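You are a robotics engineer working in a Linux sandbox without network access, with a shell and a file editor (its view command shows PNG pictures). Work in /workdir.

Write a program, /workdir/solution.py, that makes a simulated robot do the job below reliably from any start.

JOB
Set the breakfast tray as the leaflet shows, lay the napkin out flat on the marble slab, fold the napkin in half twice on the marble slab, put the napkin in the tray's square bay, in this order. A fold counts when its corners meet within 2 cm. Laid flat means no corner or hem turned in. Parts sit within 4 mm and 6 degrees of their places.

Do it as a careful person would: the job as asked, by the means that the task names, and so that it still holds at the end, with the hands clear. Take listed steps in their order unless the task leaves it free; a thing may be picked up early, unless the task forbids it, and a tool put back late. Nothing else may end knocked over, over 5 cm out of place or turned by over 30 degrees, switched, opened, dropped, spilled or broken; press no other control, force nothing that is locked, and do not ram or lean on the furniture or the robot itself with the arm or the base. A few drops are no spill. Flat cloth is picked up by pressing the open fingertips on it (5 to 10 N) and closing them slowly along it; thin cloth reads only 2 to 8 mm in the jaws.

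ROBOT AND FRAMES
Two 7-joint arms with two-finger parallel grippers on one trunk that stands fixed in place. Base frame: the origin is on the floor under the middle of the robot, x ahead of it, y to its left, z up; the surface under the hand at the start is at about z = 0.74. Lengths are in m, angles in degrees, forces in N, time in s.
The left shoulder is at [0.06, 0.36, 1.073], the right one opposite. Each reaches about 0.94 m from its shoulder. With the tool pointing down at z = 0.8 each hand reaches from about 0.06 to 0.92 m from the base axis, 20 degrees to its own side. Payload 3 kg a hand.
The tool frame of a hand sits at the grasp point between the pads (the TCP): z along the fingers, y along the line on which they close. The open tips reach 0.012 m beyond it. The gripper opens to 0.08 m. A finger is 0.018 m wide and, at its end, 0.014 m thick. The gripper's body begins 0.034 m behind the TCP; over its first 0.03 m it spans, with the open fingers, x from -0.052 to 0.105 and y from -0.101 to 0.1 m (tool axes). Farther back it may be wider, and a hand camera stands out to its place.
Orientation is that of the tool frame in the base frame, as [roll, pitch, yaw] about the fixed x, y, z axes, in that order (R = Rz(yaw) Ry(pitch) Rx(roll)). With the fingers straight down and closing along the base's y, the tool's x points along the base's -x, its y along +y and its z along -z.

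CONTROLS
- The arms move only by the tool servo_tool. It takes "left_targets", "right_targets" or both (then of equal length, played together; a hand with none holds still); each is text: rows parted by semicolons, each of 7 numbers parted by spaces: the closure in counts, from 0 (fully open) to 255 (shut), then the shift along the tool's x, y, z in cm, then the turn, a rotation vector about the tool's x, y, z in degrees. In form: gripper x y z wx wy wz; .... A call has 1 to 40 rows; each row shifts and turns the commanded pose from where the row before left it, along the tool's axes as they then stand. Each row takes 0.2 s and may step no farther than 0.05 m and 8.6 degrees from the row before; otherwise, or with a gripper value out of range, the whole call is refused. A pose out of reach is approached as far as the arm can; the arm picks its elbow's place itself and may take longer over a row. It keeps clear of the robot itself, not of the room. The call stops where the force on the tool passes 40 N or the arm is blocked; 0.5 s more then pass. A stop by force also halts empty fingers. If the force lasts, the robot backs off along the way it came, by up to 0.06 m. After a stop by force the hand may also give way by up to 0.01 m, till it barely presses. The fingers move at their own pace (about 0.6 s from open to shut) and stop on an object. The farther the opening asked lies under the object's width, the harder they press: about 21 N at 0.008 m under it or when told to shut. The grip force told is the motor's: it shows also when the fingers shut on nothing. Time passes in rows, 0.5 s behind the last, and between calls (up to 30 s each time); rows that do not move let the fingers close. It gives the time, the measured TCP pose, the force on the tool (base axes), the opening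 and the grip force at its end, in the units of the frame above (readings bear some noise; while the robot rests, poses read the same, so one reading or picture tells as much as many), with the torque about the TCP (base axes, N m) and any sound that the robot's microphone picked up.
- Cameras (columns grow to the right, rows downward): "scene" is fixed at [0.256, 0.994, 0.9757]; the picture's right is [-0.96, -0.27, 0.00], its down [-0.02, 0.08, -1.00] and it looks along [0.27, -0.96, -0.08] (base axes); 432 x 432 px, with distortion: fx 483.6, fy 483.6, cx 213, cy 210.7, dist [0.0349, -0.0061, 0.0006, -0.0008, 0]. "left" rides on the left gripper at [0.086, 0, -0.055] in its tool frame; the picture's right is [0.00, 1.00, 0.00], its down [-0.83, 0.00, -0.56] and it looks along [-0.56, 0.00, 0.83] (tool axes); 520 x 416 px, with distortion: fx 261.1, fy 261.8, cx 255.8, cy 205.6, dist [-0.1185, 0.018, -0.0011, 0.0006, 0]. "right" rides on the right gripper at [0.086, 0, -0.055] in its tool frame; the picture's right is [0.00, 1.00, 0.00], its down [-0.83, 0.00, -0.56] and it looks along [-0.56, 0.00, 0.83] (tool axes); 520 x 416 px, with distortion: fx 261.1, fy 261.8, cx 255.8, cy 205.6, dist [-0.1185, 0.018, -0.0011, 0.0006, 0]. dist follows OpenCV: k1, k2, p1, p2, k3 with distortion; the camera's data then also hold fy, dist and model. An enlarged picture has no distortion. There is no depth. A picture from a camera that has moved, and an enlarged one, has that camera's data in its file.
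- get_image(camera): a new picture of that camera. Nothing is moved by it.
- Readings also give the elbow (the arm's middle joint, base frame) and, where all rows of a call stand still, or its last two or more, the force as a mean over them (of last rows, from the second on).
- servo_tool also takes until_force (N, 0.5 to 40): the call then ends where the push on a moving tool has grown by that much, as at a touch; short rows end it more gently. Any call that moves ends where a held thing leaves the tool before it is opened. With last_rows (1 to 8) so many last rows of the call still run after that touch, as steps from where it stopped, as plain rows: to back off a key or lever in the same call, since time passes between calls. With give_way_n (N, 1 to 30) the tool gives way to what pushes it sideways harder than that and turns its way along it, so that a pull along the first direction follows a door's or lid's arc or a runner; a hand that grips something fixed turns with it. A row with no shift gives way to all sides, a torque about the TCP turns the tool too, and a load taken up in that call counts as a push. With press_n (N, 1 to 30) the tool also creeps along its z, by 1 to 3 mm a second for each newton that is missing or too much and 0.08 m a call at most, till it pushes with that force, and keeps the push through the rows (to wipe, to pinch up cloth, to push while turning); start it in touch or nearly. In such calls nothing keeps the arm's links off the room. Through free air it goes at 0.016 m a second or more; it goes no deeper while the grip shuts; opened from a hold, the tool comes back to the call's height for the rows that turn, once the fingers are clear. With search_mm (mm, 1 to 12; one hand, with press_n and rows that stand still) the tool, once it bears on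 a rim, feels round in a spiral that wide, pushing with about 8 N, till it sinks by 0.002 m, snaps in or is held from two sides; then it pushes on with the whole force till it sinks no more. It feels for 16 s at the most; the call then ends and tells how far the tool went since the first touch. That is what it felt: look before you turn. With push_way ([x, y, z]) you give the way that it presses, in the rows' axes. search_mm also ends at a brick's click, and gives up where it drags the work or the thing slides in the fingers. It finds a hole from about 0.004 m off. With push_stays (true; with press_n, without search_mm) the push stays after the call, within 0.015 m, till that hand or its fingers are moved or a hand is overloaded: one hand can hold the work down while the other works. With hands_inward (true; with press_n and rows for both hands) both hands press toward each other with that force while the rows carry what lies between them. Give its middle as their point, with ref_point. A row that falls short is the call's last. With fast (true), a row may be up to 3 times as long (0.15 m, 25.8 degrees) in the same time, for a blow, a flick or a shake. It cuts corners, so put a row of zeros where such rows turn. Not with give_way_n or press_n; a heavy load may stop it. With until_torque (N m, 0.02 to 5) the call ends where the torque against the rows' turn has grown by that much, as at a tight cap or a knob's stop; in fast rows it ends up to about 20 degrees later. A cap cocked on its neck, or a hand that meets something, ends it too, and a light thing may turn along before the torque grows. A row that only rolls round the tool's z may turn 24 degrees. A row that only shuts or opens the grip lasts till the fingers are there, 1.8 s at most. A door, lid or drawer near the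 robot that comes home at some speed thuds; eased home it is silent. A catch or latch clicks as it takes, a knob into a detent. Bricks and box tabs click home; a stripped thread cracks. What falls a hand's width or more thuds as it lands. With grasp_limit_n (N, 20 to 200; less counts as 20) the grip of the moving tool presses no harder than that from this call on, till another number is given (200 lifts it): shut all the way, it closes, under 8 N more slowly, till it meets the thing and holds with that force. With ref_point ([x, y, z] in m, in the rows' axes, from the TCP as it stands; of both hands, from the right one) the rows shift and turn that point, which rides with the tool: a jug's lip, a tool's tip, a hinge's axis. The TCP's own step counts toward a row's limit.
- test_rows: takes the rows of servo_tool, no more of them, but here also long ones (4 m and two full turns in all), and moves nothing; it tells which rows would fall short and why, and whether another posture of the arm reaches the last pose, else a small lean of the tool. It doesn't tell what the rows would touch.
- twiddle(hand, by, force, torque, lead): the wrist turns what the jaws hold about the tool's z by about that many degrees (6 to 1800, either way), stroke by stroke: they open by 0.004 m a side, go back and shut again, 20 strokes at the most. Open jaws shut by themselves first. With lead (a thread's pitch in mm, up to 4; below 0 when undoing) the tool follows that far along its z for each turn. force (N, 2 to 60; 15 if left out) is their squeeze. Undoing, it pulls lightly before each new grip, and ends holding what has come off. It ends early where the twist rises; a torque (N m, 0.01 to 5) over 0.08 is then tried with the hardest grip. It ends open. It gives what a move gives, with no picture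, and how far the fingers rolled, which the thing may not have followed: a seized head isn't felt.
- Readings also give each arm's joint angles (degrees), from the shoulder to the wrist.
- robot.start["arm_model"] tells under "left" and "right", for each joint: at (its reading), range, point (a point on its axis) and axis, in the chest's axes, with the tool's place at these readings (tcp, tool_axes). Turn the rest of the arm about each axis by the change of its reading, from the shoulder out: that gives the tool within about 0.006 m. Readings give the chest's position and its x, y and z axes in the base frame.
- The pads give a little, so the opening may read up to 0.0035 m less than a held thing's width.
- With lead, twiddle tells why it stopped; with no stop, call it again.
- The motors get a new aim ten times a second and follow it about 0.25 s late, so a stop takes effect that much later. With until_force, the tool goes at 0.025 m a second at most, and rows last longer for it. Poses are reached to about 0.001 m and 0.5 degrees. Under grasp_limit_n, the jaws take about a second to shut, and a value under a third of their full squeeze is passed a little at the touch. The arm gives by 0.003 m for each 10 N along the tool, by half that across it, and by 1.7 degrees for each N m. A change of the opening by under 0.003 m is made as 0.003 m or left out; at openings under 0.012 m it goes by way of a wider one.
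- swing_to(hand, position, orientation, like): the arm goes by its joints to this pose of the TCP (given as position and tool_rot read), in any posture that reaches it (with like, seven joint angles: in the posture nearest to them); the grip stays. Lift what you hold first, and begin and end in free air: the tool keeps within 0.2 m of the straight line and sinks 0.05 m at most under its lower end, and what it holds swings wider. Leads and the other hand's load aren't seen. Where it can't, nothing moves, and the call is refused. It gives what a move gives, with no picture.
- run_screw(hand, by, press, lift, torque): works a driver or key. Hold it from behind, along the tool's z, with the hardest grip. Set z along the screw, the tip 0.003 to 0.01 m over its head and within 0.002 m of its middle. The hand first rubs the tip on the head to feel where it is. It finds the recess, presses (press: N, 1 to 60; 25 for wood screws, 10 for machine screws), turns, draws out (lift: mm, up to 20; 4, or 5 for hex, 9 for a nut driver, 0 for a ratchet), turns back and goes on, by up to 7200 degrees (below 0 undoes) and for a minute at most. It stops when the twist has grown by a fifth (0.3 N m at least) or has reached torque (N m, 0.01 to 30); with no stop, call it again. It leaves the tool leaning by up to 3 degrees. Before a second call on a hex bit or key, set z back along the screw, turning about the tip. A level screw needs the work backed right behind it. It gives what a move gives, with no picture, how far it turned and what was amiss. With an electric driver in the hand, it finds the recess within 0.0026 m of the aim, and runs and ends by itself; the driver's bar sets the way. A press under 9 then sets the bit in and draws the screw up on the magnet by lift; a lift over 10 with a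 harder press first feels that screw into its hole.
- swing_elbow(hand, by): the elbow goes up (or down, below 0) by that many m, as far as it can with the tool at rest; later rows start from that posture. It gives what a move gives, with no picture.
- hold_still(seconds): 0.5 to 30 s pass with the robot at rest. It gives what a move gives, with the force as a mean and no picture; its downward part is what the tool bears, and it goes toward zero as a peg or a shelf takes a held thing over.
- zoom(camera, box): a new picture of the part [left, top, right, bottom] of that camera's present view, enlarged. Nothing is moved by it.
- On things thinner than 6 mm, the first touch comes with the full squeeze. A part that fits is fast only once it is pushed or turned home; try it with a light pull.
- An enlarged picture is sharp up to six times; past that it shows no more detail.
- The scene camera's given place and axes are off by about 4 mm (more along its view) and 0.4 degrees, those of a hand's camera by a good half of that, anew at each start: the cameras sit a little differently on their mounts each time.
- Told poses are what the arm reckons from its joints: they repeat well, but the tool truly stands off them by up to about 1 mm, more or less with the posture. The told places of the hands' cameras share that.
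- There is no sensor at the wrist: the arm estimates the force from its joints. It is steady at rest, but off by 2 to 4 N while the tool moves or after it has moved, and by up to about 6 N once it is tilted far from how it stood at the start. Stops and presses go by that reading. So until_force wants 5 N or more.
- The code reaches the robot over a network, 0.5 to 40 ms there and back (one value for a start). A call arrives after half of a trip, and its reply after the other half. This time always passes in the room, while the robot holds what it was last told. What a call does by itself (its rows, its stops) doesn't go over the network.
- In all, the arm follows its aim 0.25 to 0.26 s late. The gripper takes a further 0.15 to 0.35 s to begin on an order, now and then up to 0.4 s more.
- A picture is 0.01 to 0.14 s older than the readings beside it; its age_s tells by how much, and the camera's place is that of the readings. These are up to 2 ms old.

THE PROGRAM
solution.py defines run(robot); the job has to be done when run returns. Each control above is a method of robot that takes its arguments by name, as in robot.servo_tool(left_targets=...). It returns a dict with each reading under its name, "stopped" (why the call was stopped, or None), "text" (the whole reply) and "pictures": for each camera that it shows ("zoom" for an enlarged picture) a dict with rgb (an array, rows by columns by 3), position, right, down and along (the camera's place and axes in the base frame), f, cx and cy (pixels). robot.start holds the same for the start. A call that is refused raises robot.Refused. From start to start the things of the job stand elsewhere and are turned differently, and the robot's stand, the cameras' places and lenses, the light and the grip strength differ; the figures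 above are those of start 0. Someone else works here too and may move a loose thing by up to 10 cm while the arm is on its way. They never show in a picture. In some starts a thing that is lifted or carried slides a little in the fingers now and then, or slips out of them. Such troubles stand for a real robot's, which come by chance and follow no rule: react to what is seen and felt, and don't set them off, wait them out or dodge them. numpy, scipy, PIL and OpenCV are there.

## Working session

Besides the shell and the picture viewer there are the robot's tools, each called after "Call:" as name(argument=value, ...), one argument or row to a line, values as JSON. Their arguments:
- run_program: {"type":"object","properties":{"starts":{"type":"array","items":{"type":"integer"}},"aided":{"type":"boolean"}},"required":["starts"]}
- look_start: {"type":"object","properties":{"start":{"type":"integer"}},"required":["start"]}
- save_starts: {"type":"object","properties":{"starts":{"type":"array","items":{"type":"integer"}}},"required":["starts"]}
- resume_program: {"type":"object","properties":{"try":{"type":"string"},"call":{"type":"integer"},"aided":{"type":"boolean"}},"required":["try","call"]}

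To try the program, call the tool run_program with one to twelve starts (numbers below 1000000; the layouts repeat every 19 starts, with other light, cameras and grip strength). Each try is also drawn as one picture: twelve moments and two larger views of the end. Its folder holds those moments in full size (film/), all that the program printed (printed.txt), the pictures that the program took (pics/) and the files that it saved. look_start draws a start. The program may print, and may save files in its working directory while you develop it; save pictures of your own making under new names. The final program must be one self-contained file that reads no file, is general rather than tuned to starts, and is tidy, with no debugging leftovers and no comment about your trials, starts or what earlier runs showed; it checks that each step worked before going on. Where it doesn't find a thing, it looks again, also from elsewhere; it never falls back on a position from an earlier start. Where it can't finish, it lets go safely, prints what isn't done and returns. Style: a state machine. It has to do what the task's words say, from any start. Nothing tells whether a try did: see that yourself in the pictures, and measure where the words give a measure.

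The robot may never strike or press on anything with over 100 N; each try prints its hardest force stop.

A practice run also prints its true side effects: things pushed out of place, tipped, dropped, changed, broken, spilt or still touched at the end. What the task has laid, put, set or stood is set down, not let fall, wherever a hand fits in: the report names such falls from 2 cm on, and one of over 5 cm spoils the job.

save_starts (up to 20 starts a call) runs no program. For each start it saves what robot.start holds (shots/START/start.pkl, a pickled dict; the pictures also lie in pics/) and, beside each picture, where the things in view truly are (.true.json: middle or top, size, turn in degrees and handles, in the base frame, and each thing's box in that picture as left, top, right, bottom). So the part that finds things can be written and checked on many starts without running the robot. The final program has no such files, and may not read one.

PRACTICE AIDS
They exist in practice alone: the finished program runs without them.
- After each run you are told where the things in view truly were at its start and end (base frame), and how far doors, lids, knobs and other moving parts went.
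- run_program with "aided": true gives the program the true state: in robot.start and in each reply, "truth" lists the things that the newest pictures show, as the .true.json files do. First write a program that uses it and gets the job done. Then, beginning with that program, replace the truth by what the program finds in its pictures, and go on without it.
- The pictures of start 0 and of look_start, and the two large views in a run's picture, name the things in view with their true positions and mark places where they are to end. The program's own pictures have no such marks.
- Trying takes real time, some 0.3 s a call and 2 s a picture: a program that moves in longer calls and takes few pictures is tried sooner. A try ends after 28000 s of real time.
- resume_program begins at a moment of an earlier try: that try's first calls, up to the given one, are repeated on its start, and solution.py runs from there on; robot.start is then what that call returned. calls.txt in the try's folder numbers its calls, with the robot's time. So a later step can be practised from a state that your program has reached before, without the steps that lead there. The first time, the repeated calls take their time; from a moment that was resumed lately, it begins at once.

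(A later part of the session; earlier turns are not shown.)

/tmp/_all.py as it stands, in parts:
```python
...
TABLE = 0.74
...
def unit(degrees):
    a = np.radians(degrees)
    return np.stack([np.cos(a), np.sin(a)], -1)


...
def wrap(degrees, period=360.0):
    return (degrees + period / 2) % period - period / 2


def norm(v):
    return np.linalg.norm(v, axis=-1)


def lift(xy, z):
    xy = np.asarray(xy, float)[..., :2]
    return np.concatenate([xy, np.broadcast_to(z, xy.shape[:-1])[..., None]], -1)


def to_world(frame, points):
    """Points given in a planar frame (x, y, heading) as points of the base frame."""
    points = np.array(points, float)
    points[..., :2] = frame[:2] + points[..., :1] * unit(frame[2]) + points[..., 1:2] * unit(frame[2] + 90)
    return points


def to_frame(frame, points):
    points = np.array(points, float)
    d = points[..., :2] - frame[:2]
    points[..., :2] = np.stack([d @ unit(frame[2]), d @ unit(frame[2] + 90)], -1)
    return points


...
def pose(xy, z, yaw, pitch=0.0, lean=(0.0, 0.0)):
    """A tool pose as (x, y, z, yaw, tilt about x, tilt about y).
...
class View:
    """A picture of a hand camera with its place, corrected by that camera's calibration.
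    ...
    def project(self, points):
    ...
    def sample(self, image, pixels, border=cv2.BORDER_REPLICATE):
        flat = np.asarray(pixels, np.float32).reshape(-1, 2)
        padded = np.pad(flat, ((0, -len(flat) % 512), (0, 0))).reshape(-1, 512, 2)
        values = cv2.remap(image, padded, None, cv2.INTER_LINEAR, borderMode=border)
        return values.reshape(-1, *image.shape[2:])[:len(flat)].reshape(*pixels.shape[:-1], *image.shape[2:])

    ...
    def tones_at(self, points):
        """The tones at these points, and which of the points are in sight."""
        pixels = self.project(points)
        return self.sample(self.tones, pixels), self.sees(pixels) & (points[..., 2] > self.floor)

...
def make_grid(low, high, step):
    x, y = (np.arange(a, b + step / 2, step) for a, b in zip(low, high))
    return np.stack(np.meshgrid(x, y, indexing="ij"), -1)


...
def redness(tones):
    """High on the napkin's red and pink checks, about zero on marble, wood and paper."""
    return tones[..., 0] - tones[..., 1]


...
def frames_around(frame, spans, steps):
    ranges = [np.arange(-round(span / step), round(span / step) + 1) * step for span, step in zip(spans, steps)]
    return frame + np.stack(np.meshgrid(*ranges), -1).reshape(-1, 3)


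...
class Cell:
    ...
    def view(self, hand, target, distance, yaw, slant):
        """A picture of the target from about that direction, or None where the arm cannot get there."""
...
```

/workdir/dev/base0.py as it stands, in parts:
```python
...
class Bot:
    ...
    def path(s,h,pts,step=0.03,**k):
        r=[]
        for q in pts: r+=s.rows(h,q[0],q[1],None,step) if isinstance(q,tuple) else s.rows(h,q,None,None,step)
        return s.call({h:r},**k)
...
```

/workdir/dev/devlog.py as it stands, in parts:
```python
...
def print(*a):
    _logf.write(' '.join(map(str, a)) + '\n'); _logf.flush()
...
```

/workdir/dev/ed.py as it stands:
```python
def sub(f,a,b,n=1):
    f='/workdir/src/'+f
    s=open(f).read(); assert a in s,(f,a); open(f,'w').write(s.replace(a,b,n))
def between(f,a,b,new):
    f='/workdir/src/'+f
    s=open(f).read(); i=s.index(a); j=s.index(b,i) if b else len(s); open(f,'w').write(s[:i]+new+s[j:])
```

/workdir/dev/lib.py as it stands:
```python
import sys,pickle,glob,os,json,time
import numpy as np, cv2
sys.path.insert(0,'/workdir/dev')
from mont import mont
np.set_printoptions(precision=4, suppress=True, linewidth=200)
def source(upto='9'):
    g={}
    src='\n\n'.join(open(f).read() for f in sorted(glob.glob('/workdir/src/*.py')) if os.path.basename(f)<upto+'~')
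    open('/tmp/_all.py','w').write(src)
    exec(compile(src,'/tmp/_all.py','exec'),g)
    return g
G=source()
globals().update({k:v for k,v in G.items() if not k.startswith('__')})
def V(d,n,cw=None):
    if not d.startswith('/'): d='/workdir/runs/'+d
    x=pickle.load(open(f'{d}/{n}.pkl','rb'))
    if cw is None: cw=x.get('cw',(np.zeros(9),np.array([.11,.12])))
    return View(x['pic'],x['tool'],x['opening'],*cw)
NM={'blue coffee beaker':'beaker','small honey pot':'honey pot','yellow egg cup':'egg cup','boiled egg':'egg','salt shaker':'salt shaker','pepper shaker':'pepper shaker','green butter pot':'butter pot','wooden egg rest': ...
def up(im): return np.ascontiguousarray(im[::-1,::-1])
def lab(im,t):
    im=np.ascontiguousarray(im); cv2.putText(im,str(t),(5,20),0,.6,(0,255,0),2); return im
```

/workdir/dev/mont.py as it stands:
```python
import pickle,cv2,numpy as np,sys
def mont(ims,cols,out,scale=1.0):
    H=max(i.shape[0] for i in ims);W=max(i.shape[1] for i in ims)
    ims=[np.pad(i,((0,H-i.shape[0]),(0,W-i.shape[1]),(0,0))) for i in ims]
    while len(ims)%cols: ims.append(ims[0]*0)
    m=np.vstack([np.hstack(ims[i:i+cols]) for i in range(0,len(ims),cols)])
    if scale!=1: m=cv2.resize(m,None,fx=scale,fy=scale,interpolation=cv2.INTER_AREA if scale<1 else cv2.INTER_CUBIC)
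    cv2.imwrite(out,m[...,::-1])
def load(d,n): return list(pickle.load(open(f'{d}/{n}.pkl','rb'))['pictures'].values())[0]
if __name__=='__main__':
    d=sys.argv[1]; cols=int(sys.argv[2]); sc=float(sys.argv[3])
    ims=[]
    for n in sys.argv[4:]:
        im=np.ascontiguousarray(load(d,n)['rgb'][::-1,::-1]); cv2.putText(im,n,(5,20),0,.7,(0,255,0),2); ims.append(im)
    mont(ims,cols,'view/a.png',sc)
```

```bash
cd /workdir && cat > src/60_cloth.py <<'E'
# ---------------------------------------------------------------- finding the napkin

NAPKIN = 0.32
CHECK, BAND, FIRST_BAND = 0.0333, 0.0148, 0.002
CLOTH = TABLE + 0.002
KINDS = ((0, 0), (1, 0), (1, 1), (0, 1))

Corner = collections.namedtuple("Corner", "frame kind score")


def gingham(points, kind, blur=0.003):
    """How deeply the napkin is dyed at points given from one of its corners; the kind tells which corner it is."""
    along = np.where(kind, NAPKIN - points, points)
    band = np.clip((BAND / 2 - np.abs(wrap(along - FIRST_BAND, CHECK))) / blur + 0.5, 0, 1)
    inside = np.clip((NAPKIN / 2 - np.abs(along - NAPKIN / 2)) / blur + 0.5, 0, 1)
    return np.float32(band.mean(-1) * inside.prod(-1))


def dye_at(view, points, z=CLOTH):
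    """What a view shows at these points: 0 for cream or no cloth, 0.5 for pink, 1 for red; and which are in sight."""
    tones, seen = view.tones_at(lift(points, z))
    return np.float32(np.interp(redness(tones), (0.05, 0.13, 0.35, 0.65), (0, 0.5, 0.5, 1))), seen


def corner_weight(points):
    """How much each point about a corner counts: the cloth by its tip, and more so the bare ground beside it."""
    beyond = norm(np.minimum(points, 0))
    return np.float32((norm(np.maximum(points, 0)) < 0.068) * (beyond < 0.018) * np.where(beyond > 0, 1.5, 1.0))


def fit_patch(view, points, dyes, weights, frame, shift, turn, z=CLOTH):
    """The frame near the given one at which the view shows these dyes best, and how well, up to 1."""
    step = min(0.003, shift / 2)
    frames = frames_around(frame, (shift, shift, turn), (step, step, 1200 * step))
    while True:
        ahead, left = (unit(frames[:, None, 2] + angle) for angle in (0, 90))
        shown, seen = dye_at(view, frames[:, None, :2] + points[:, :1] * ahead + points[:, 1:] * left, z)
        scores = 1 - np.where(seen, (shown - dyes) ** 2, 0.07) @ weights / weights.sum() / 0.12
        frame = frames[scores.argmax()]
        if step < 0.0006:
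            return frame, scores.max()
        step /= 2.5
        steps = np.array([step, step, 1200 * step])
        frames = frames_around(frame, 2 * steps, steps)


def fit_corner(view, corner, shift=0.004, turn=8):
    points = make_grid((-0.018, -0.018), (0.068, 0.068), 0.003).reshape(-1, 2)
    points = points[corner_weight(points) > 0]
    frame, score = fit_patch(view, points, gingham(points, corner.kind), corner_weight(points), corner.frame, shift, turn)
    return Corner(frame, corner.kind, score)


def find_corners(view, low, high):
    """The corners of the napkin that lie open on bare ground within these bounds, the plainest first."""
    grid, around = make_grid(low - 0.072, high + 0.072, 0.002), make_grid((-0.072, -0.072), (0.072, 0.072), 0.002)
    shown, seen = dye_at(view, grid)
    plan = np.float32(np.where(seen, shown, 0.2))
    choices = [(heading, kind) for heading in np.arange(0, 360, 7.5) for kind in KINDS]
    misfits = []
    for heading, kind in choices:
        points = to_frame(np.array([0, 0, heading]), around)
        weights = corner_weight(points)
        misfits.append(cv2.matchTemplate(plan, gingham(points, kind, 0.005), cv2.TM_SQDIFF,
                                         mask=np.sqrt(weights / weights.sum())))
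    least, choice = np.min(misfits, 0), np.argmin(misfits, 0)
    corners = []
    for i, j in np.argwhere((least == ndimage.minimum_filter(least, 21)) & (least < 0.085)):
        heading, kind = choices[choice[i, j]]
        corners.append(fit_corner(view, Corner(np.append(grid[i + 36, j + 36], heading), kind, 0)))
    return sorted(corners, key=lambda corner: -corner.score)
E
cat > dev/clib.py <<'E'
import sys; sys.path.insert(0,'/workdir/dev')
from lib import *
def P(f,white=(.11,.12)):
    pic=json.load(open(f+'.json')); pic['rgb']=cv2.imread(f+'.png')[...,::-1]
    return View(pic,pose((0,0),3,0),.08,np.zeros(9),np.array(white))
def plan(v,c,half=.27,res=.0012,corners=(),pts=(),z=.742,txt=''):
    g=make_grid(np.array(c[:2])-half,np.array(c[:2])+half,res)[::-1,::-1]
    im=np.ascontiguousarray(v.sample(v.rgb,v.project(lift(g,z))))
    px=lambda p:(int(round((g[0,0,1]-p[1])/res)),int(round((g[0,0,0]-p[0])/res)))
    for k in corners:
        a,b,d=to_world(k.frame,[[.05,0],[0,0],[0,.05]])
        col=(0,255,0) if k.score>.6 else (0,128,255)
        cv2.line(im,px(a),px(b),col,1);cv2.line(im,px(b),px(d),col,1); cv2.putText(im,'%d%d %.2f'%(*k.kind,k.score),px(b),0,.45,col,1)
    for p in pts: cv2.circle(im,px(p),3,(255,255,0),1)
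    return lab(im,txt)
E
cat > dev/t_heap.py <<'E'
import sys; sys.path.insert(0,'/workdir/dev')
from clib import *
import re
ims=[];done=set()
for d in sorted(glob.glob('/workdir/runs/01[0-6]_*'))[::-1]:
    s=int(d.split('start')[1])
    if s in done or not os.path.exists(d+'/log.txt'): continue
    L=open(d+'/log.txt').read(); m=re.search(r'slab \[(.*?)\]',L); w=re.search(r'calib right.*\[(.*?)\]\n',L)
    if not m or not w: continue
    done.add(s); S=np.array(m[1].split(),float)[:2]
    fs=sorted(glob.glob(d+'/pics/*_right.png')); v=P(fs[3][:-4],np.array(w[1].split(),float))
    t=time.time(); cs=find_corners(v,S-.23,S+.23); print(s,time.time()-t,[(c.kind,round(float(c.score),2)) for c in cs])
    ims.append(plan(v,S-[.03,0],.22,.0011,cs,txt=s))
mont(ims,4,'/workdir/view/a.png')
E
python3 dev/t_heap.py
```

```text
14 1.3975989818572998 [((1, 1), 0.95), ((0, 1), 0.8), ((0, 0), 0.73), ((0, 1), 0.68), ((1, 0), 0.63), ((1, 1), 0.63), ((0, 1), 0.6), ((1, 0), 0.59), ((1, 1), 0.58), ((1, 1), 0.52), ((1, 0), 0.51), ((0, 1), 0.5), ((1, 0), 0.5), ((0, 1), 0.49), ((0, 1), 0.47), ((1, 1), 0.44), ((1, 0), 0.44), ((0, 0), 0.37), ((0, 1), 0.31), ((0, 0), 0.31)]
0 1.3644800186157227 [((0, 1), 0.93), ((1, 1), 0.73), ((0, 1), 0.68), ((1, 0), 0.68), ((0, 1), 0.6), ((0, 0), 0.6), ((0, 1), 0.56), ((1, 0), 0.55), ((1, 0), 0.52), ((1, 0), 0.48), ((1, 0), 0.47), ((1, 0), 0.45), ((1, 1), 0.39), ((0, 1), 0.37), ((1, 1), 0.37), ((0, 1), 0.36), ((1, 1), 0.34), ((1, 1), 0.33), ((0, 0), 0.31)]
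6 1.4411816596984863 [((0, 1), 0.95), ((1, 1), 0.91), ((0, 1), 0.71), ((1, 0), 0.7), ((1, 0), 0.68), ((0, 1), 0.68), ((0, 1), 0.67), ((1, 0), 0.65), ((1, 0), 0.64), ((0, 0), 0.62), ((0, 1), 0.58), ((1, 0), 0.57), ((0, 1), 0.54), ((1, 0), 0.53), ((0, 0), 0.52), ((0, 1), 0.46), ((0, 0), 0.42), ((1, 1), 0.42), ((1, 1), 0.39), ((0, 0), 0.36), ((0, 0), 0.33), ((0, 0), 0.33), ((0, 0), 0.33), ((1, 1), 0.3)]
5 1.3933641910552979 [((0, 1), 0.94), ((1, 1), 0.81), ((0, 0), 0.72), ((1, 0), 0.71), ((0, 0), 0.71), ((0, 1), 0.7), ((1, 1), 0.58), ((1, 0), 0.53), ((1, 0), 0.51), ((1, 0), 0.5), ((1, 1), 0.45), ((1, 0), 0.45), ((0, 0), 0.42), ((0, 0), 0.42), ((1, 0), 0.41), ((0, 0), 0.4), ((0, 1), 0.38), ((0, 1), 0.37), ((1, 0), 0.36), ((0, 0), 0.36), ((1, 1), 0.35)]
4 1.4022190570831299 [((0, 1), 0.86), ((0, 1), 0.74), ((0, 0), 0.7), ((1, 0), 0.64), ((0, 1), 0.62), ((0, 0), 0.62), ((1, 0), 0.58), ((1, 0), 0.57), ((1, 1), 0.56), ((0, 1), 0.56), ((0, 1), 0.56), ((1, 0), 0.51), ((1, 1), 0.51), ((1, 1), 0.49), ((0, 1), 0.45), ((0, 1), 0.44), ((0, 0), 0.36), ((0, 0), 0.36), ((1, 0), 0.34), ((0, 0), 0.32), ((1, 1), 0.28)]
13 1.3777949810028076 [((0, 1), 0.96), ((1, 0), 0.89), ((1, 0), 0.76), ((1, 0), 0.7), ((0, 1), 0.65), ((1, 0), 0.65), ((0, 1), 0.63), ((0, 1), 0.63), ((1, 0), 0.53), ((1, 0), 0.53), ((1, 1), 0.52), ((0, 0), 0.52), ((0, 0), 0.52), ((0, 0), 0.51), ((0, 0), 0.51), ((1, 1), 0.39), ((0, 0), 0.39), ((0, 1), 0.35)]
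12 1.5101702213287354 [((0, 1), 0.95), ((1, 0), 0.72), ((1, 1), 0.72), ((0, 1), 0.7), ((0, 0), 0.66), ((0, 0), 0.61), ((0, 1), 0.59), ((1, 0), 0.58), ((1, 0), 0.56), ((0, 0), 0.5), ((1, 1), 0.48), ((1, 1), 0.47), ((0, 1), 0.46), ((1, 0), 0.46), ((1, 1), 0.43), ((0, 0), 0.4), ((0, 0), 0.37), ((0, 0), 0.35), ((1, 1), 0.32), ((0, 0), 0.32), ((0, 0), 0.32)]
2 1.3340892791748047 [((0, 1), 0.95), ((0, 1), 0.78), ((0, 1), 0.7), ((1, 0), 0.68), ((0, 1), 0.64), ((0, 0), 0.61), ((1, 0), 0.61), ((0, 0), 0.59), ((1, 0), 0.54), ((1, 0), 0.54), ((0, 0), 0.51), ((1, 1), 0.5), ((1, 1), 0.5), ((1, 1), 0.45), ((1, 0), 0.39), ((1, 1), 0.39), ((1, 0), 0.38), ((1, 1), 0.38), ((1, 1), 0.33)]
1 1.4162774085998535 [((1, 1), 0.97), ((0, 1), 0.94), ((1, 0), 0.73), ((1, 1), 0.71), ((1, 0), 0.7), ((0, 1), 0.69), ((0, 0), 0.66), ((0, 1), 0.65), ((0, 1), 0.53), ((1, 0), 0.52), ((1, 0), 0.5), ((0, 1), 0.49), ((1, 1), 0.43), ((1, 1), 0.43), ((0, 0), 0.41), ((0, 0), 0.39), ((0, 1), 0.35), ((1, 1), 0.34), ((1, 1), 0.32), ((0, 0), 0.31), ((0, 1), 0.31), ((1, 0), 0.31), ((0, 1), 0.28)]
9 1.4629528522491455 [((0, 1), 0.96), ((1, 1), 0.85), ((1, 0), 0.72), ((0, 0), 0.71), ((1, 0), 0.7), ((0, 0), 0.69), ((0, 1), 0.67), ((0, 1), 0.65), ((0, 0), 0.62), ((0, 1), 0.62), ((1, 0), 0.6), ((1, 1), 0.53), ((0, 1), 0.53), ((0, 1), 0.47), ((0, 0), 0.43), ((0, 0), 0.42), ((1, 1), 0.41), ((0, 0), 0.4), ((0, 0), 0.4), ((0, 0), 0.38), ((1, 0), 0.37), ((1, 0), 0.37), ((0, 0), 0.33), ((0, 0), 0.3)]
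3 1.4202749729156494 [((0, 1), 0.92), ((0, 1), 0.74), ((1, 0), 0.72), ((0, 0), 0.63), ((0, 0), 0.63), ((1, 1), 0.63), ((1, 0), 0.62), ((0, 1), 0.6), ((1, 1), 0.54), ((1, 1), 0.5), ((1, 1), 0.48), ((1, 1), 0.43), ((0, 0), 0.42), ((0, 0), 0.41), ((0, 0), 0.41), ((0, 0), 0.41), ((0, 0), 0.4), ((0, 1), 0.36), ((1, 1), 0.36), ((1, 1), 0.35), ((0, 0), 0.35)]
10 1.3768141269683838 [((0, 1), 0.95), ((1, 1), 0.81), ((1, 0), 0.74), ((0, 0), 0.72), ((0, 0), 0.7), ((0, 0), 0.64), ((0, 1), 0.62), ((1, 0), 0.61), ((0, 0), 0.6), ((0, 1), 0.56), ((1, 0), 0.55), ((0, 1), 0.55), ((1, 0), 0.53), ((1, 0), 0.51), ((1, 0), 0.49), ((0, 0), 0.46), ((0, 0), 0.45), ((1, 0), 0.44), ((0, 0), 0.41), ((0, 0), 0.4), ((0, 0), 0.34)]
```

View /workdir/view/a.png

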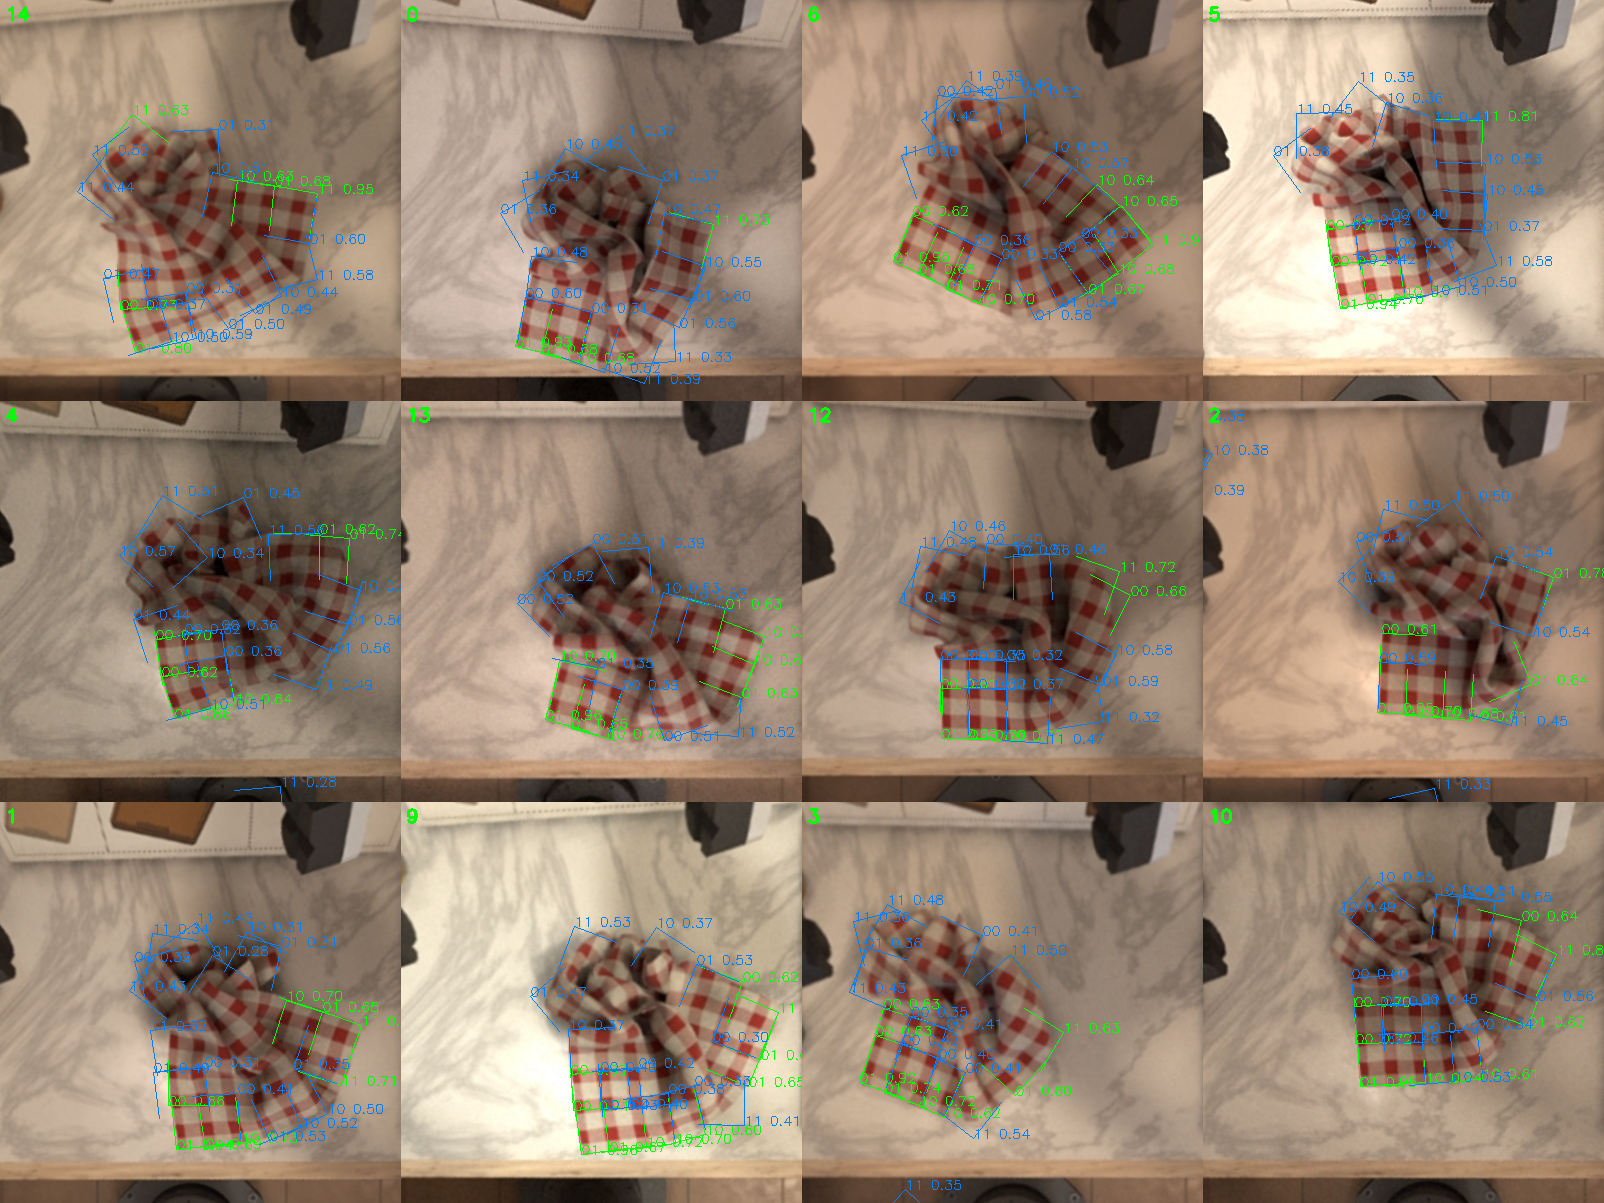

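```bash
cd /workdir && python3 - <<'E'
import sys; sys.path.insert(0,'dev')
from ed import *
between('src/60_cloth.py','def corner_weight','def fit_patch','''def corner_weight(points):
    """How much each point about a corner counts: the cloth by its tip, and more so the bare ground beside it."""
    beyond, within = norm(np.minimum(points, 0)), norm(np.maximum(points, 0))
    ground = (beyond > 0.003) & (beyond < 0.019) & (within < 0.05)
    return np.float32(np.where(ground, 4.0, (beyond <= 0.003) & (within < 0.062)))


''')
sub('src/60_cloth.py','scores = 1 - np.where(seen, (shown - dyes) ** 2, 0.07) @ weights / weights.sum() / 0.12','scores = 1 - np.where(seen, (shown - dyes) ** 2, 0.04) @ weights / weights.sum() / 0.07')
sub('src/60_cloth.py','(least < 0.085)','(least < 0.04)')
E
cat dev/ed.py; sed -i 's/k.score>.6/k.score>.7/' dev/clib.py; python3 dev/t_heap.py
```

```text
def sub(f,a,b,n=1):
    f='/workdir/src/'+f
    s=open(f).read(); assert a in s,(f,a); open(f,'w').write(s.replace(a,b,n))
def between(f,a,b,new):
    f='/workdir/src/'+f
    s=open(f).read(); i=s.index(a); j=s.index(b,i) if b else len(s); open(f,'w').write(s[:i]+new+s[j:])
14 1.796419382095337 [((1, 1), 0.95), ((0, 1), 0.8), ((0, 0), 0.73), ((0, 1), 0.68), ((1, 0), 0.63), ((1, 1), 0.63), ((0, 1), 0.6), ((1, 0), 0.59), ((1, 1), 0.58), ((1, 1), 0.52), ((1, 0), 0.51), ((0, 1), 0.5), ((1, 0), 0.5), ((0, 1), 0.49), ((0, 1), 0.47), ((1, 1), 0.44), ((1, 0), 0.44), ((0, 0), 0.37), ((0, 1), 0.31), ((0, 0), 0.31)]
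0 1.8703718185424805 [((0, 1), 0.93), ((1, 1), 0.73), ((0, 1), 0.68), ((1, 0), 0.68), ((0, 1), 0.6), ((0, 0), 0.6), ((0, 1), 0.56), ((1, 0), 0.55), ((1, 0), 0.52), ((1, 0), 0.48), ((1, 0), 0.47), ((1, 0), 0.45), ((1, 1), 0.39), ((0, 1), 0.37), ((1, 1), 0.37), ((0, 1), 0.36), ((1, 1), 0.34), ((1, 1), 0.33), ((0, 0), 0.31)]
6 1.920252799987793 [((0, 1), 0.95), ((1, 1), 0.91), ((0, 1), 0.71), ((1, 0), 0.7), ((1, 0), 0.68), ((0, 1), 0.68), ((0, 1), 0.67), ((1, 0), 0.65), ((1, 0), 0.64), ((0, 0), 0.62), ((0, 1), 0.58), ((1, 0), 0.57), ((0, 1), 0.54), ((1, 0), 0.53), ((0, 0), 0.52), ((0, 1), 0.46), ((0, 0), 0.42), ((1, 1), 0.42), ((1, 1), 0.39), ((0, 0), 0.36), ((0, 0), 0.33), ((0, 0), 0.33), ((0, 0), 0.33), ((1, 1), 0.3)]
5 1.8210670948028564 [((0, 1), 0.94), ((1, 1), 0.81), ((0, 0), 0.72), ((1, 0), 0.71), ((0, 0), 0.71), ((0, 1), 0.7), ((1, 1), 0.58), ((1, 0), 0.53), ((1, 0), 0.51), ((1, 0), 0.5), ((1, 1), 0.45), ((1, 0), 0.45), ((0, 0), 0.42), ((0, 0), 0.42), ((1, 0), 0.41), ((0, 0), 0.4), ((0, 1), 0.38), ((0, 1), 0.37), ((1, 0), 0.36), ((0, 0), 0.36), ((1, 1), 0.35)]
4 1.816798210144043 [((0, 1), 0.86), ((0, 1), 0.74), ((0, 0), 0.7), ((1, 0), 0.64), ((0, 1), 0.62), ((0, 0), 0.62), ((1, 0), 0.58), ((1, 0), 0.57), ((1, 1), 0.56), ((0, 1), 0.56), ((0, 1), 0.56), ((1, 0), 0.51), ((1, 1), 0.51), ((1, 1), 0.49), ((0, 1), 0.45), ((0, 1), 0.44), ((0, 0), 0.36), ((0, 0), 0.36), ((1, 0), 0.34), ((0, 0), 0.32), ((1, 1), 0.28)]
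13 1.7925028800964355 [((0, 1), 0.96), ((1, 0), 0.89), ((1, 0), 0.76), ((1, 0), 0.7), ((0, 1), 0.65), ((1, 0), 0.65), ((0, 1), 0.63), ((0, 1), 0.63), ((1, 0), 0.53), ((1, 0), 0.53), ((1, 1), 0.52), ((0, 0), 0.52), ((0, 0), 0.52), ((0, 0), 0.51), ((0, 0), 0.51), ((1, 1), 0.39), ((0, 0), 0.39), ((0, 1), 0.35)]
12 1.789684534072876 [((0, 1), 0.95), ((1, 0), 0.72), ((1, 1), 0.72), ((0, 1), 0.7), ((0, 0), 0.66), ((0, 0), 0.61), ((0, 1), 0.59), ((1, 0), 0.58), ((1, 0), 0.56), ((0, 0), 0.5), ((1, 1), 0.48), ((1, 1), 0.47), ((0, 1), 0.46), ((1, 0), 0.46), ((1, 1), 0.43), ((0, 0), 0.4), ((0, 0), 0.37), ((0, 0), 0.35), ((1, 1), 0.32), ((0, 0), 0.32), ((0, 0), 0.32)]
2 1.8620707988739014 [((0, 1), 0.95), ((0, 1), 0.78), ((0, 1), 0.7), ((1, 0), 0.68), ((0, 1), 0.64), ((0, 0), 0.61), ((1, 0), 0.61), ((0, 0), 0.59), ((1, 0), 0.54), ((1, 0), 0.54), ((0, 0), 0.51), ((1, 1), 0.5), ((1, 1), 0.5), ((1, 1), 0.45), ((1, 0), 0.39), ((1, 1), 0.39), ((1, 0), 0.38), ((1, 1), 0.38), ((1, 1), 0.33)]
1 1.9965205192565918 [((1, 1), 0.97), ((0, 1), 0.94), ((1, 0), 0.73), ((1, 1), 0.71), ((1, 0), 0.7), ((0, 1), 0.69), ((0, 0), 0.66), ((0, 1), 0.65), ((0, 1), 0.53), ((1, 0), 0.52), ((1, 0), 0.5), ((0, 1), 0.49), ((1, 1), 0.43), ((1, 1), 0.43), ((0, 0), 0.41), ((0, 0), 0.39), ((0, 1), 0.35), ((1, 1), 0.34), ((1, 1), 0.32), ((0, 0), 0.31), ((0, 1), 0.31), ((1, 0), 0.31), ((0, 1), 0.28)]
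9 1.9310221672058105 [((0, 1), 0.96), ((1, 1), 0.85), ((1, 0), 0.72), ((0, 0), 0.71), ((1, 0), 0.7), ((0, 0), 0.69), ((0, 1), 0.67), ((0, 1), 0.65), ((0, 0), 0.62), ((0, 1), 0.62), ((1, 0), 0.6), ((1, 1), 0.53), ((0, 1), 0.53), ((0, 1), 0.47), ((0, 0), 0.43), ((0, 0), 0.42), ((1, 1), 0.41), ((0, 0), 0.4), ((0, 0), 0.4), ((0, 0), 0.38), ((1, 0), 0.37), ((1, 0), 0.37), ((0, 0), 0.33), ((0, 0), 0.3)]
3 1.9580605030059814 [((0, 1), 0.92), ((0, 1), 0.74), ((1, 0), 0.72), ((0, 0), 0.63), ((0, 0), 0.63), ((1, 1), 0.63), ((1, 0), 0.62), ((0, 1), 0.6), ((1, 1), 0.54), ((1, 1), 0.5), ((1, 1), 0.48), ((1, 1), 0.43), ((0, 0), 0.42), ((0, 0), 0.41), ((0, 0), 0.41), ((0, 0), 0.41), ((0, 0), 0.4), ((0, 1), 0.36), ((1, 1), 0.36), ((1, 1), 0.35), ((0, 0), 0.35)]
10 1.9221160411834717 [((0, 1), 0.95), ((1, 1), 0.81), ((1, 0), 0.74), ((0, 0), 0.72), ((0, 0), 0.7), ((0, 0), 0.64), ((0, 1), 0.62), ((1, 0), 0.61), ((0, 0), 0.6), ((0, 1), 0.56), ((1, 0), 0.55), ((0, 1), 0.55), ((1, 0), 0.53), ((1, 0), 0.51), ((1, 0), 0.49), ((0, 0), 0.46), ((0, 0), 0.45), ((1, 0), 0.44), ((0, 0), 0.41), ((0, 0), 0.4), ((0, 0), 0.34)]Traceback (most recent call last):
  File "<stdin>", line 3, in <module>
  File "/workdir/dev/ed.py", line 6, in between
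    s=open(f).read(); i=s.index(a); j=s.index(b,i) if b else len(s); open(f,'w').write(s[:i]+new+s[j:])
      ~~~~^^^
FileNotFoundError: [Errno 2] No such file or directory: '/workdir/src/src/60_cloth.py'
```

```bash
cd /workdir && sed -n '/def stances/,/def take/p' src/50_tray.py | head -120
```

```text
    def stances(self, hand, name, foot, pitch, opening, lean=0):
        """The poses in which the hand can hold the part at that place, with their worth, the best first.

        With a lean along its closing line, the hand also stands off that way, to get into a corner.
        """
        skin, found = hand_points(opening), []
        for yaw in range(-210, 211, 15):
            aside = np.sign(lean) * unit(yaw + 90)
            centre = foot[:2] + aside * (opening / 2 - SHAPES[name].radius - 0.004)
            p = pose(centre, foot[2] + GRIP_HEIGHT[name], yaw, pitch, abs(lean) * aside)
            strain = arm_strain(hand, p)
            clearance = self.room.clearance(p, skin) if wrist_allows(hand, p) and strain < 1 else 0
            if clearance:
                twist = abs(yaw - bearing(p[:2] - SHOULDER[hand]) + 20 * SIDE[hand])
                found.append((np.log(clearance / 0.022) - twist / 300 - (abs(pitch) + 2 * abs(lean)) / 40 - 1.2 * strain, p))
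        return sorted(found, key=lambda item: -item[0])

    def plan(self, hand, name, targets, least=-9.0, cramped=False):
        """How the hand can take the part and set it down at one of the targets, or None."""
        foot, width = self.room.parts[name][0], 2 * SHAPES[name].radius
        self.room.chart(without=[name, "egg cup", "egg rest"] if name == "egg" else [name])
        opening, options = OPEN if cramped else width + 0.018, []
        for pitch in (0, 12, 24, 36, -12, -24):
            takes = [stance for lean in ((-15, -7, 7, 15) if cramped else (0,))
                     for stance in self.stances(hand, name, foot, pitch, opening, lean)[:3]]
            for rank, target in enumerate(targets if takes else ()):
                for put_worth, put in self.stances(hand, name, target, pitch, width + 0.01)[:3]:
                    options += [(worth + put_worth - 0.1 * rank - abs(put[3] - take[3]) / 600,
                                 Plan(hand, take, opening, put, target)) for worth, take in takes]
        options = sorted((option for option in options if option[0] > least), key=lambda option: -option[0])
        if options:
            self.cell.park(OTHER[hand])
        for worth, plan in options[:16]:
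            path = [shifted(plan.take, dz=0.1), plan.take, shifted(plan.take, dz=0.05), shifted(plan.put, dz=0.05), plan.put]
            if self.arms.reaches({hand: path}):
                print("  plan", hand, name, round(worth, 2), plan.take, plan.put, cramped)  #dev
                return plan
        return None

    def relay_spots(self, name, start):
        """Free places that both hands reach, those nearest to the part's way from there first."""
        room = self.room
        room.chart(without=[name])
        spots = to_world(room.slab, make_grid((-0.17, -0.18), (0.12, 0.34), 0.02)).reshape(-1, 2)
        free = ndimage.distance_transform_edt(room.relief[0.003] <= TABLE + 0.001)[room.cells(spots)] * room.CELL
        spread = np.array([norm(spots - SHOULDER[hand]) for hand in HANDS])
        cost = 12 * np.maximum(0.075 - free, 0) + 6 * np.maximum(np.abs(spread - 0.54) - 0.14, 0).sum(0)
        cost += 0.5 * (norm(spots - start[:2]) + norm(spots - room.tray[:2]))
        chosen = []
        for i in np.argsort(cost):
            if free[i] > SHAPES[name].radius + 0.015 and all(norm(spots[i] - c[:2]) > 0.05 for c in chosen):
                chosen.append(lift(spots[i], TABLE))
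        return chosen[:4]

    # handling

    def holds(self, hand, name):
        return -0.013 < self.arms.opening(hand) - 2 * SHAPES[name].radius < 0.004

    def take(self, name, plan):
```

```bash
cd /workdir && python3 - <<'E'
import sys; sys.path.insert(0,'dev')
from ed import *
between('60_cloth.py','def corner_weight','def fit_patch','''def corner_weight(points):
    """How much each point about a corner counts: the cloth by its tip, and more so the bare ground beside it."""
    beyond, within = norm(np.minimum(points, 0)), norm(np.maximum(points, 0))
    ground = (beyond > 0.003) & (beyond < 0.019) & (within < 0.05)
    return np.float32(np.where(ground, 4.0, (beyond <= 0.003) & (within < 0.062)))


''')
sub('60_cloth.py','scores = 1 - np.where(seen, (shown - dyes) ** 2, 0.07) @ weights / weights.sum() / 0.12','scores = 1 - np.where(seen, (shown - dyes) ** 2, 0.04) @ weights / weights.sum() / 0.07')
sub('60_cloth.py','(least < 0.085)','(least < 0.04)')
E
sed -i 's/print(s,time.time()-t.*/print(s,["%d%d %.2f"%(*c.kind,c.score) for c in cs[:5]])/' dev/t_heap.py; python3 dev/t_heap.py
```

```text
14 ['11 0.96', '01 0.86', '11 0.62', '11 0.62', '10 0.54']
0 ['01 0.94', '11 0.75', '10 0.53', '11 0.53', '01 0.52']
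6 ['01 0.96', '11 0.92', '10 0.63', '00 0.59', '01 0.57']
5 ['01 0.95', '11 0.84', '11 0.58', '01 0.55', '01 0.54']
4 ['01 0.91', '01 0.77', '10 0.74', '10 0.67', '01 0.62']
13 ['01 0.96', '10 0.90', '01 0.60', '11 0.56', '11 0.55']
12 ['01 0.96', '11 0.82', '00 0.67', '11 0.63', '01 0.55']
2 ['01 0.96', '01 0.86', '00 0.61', '01 0.60', '11 0.60']
1 ['11 0.97', '01 0.95', '11 0.52', '01 0.52', '01 0.51']
9 ['01 0.97', '11 0.82', '10 0.62', '11 0.58', '01 0.58']
3 ['01 0.93', '11 0.73', '11 0.69', '11 0.57', '01 0.57']
10 ['01 0.95', '11 0.82', '01 0.64', '10 0.59', '01 0.57']
```

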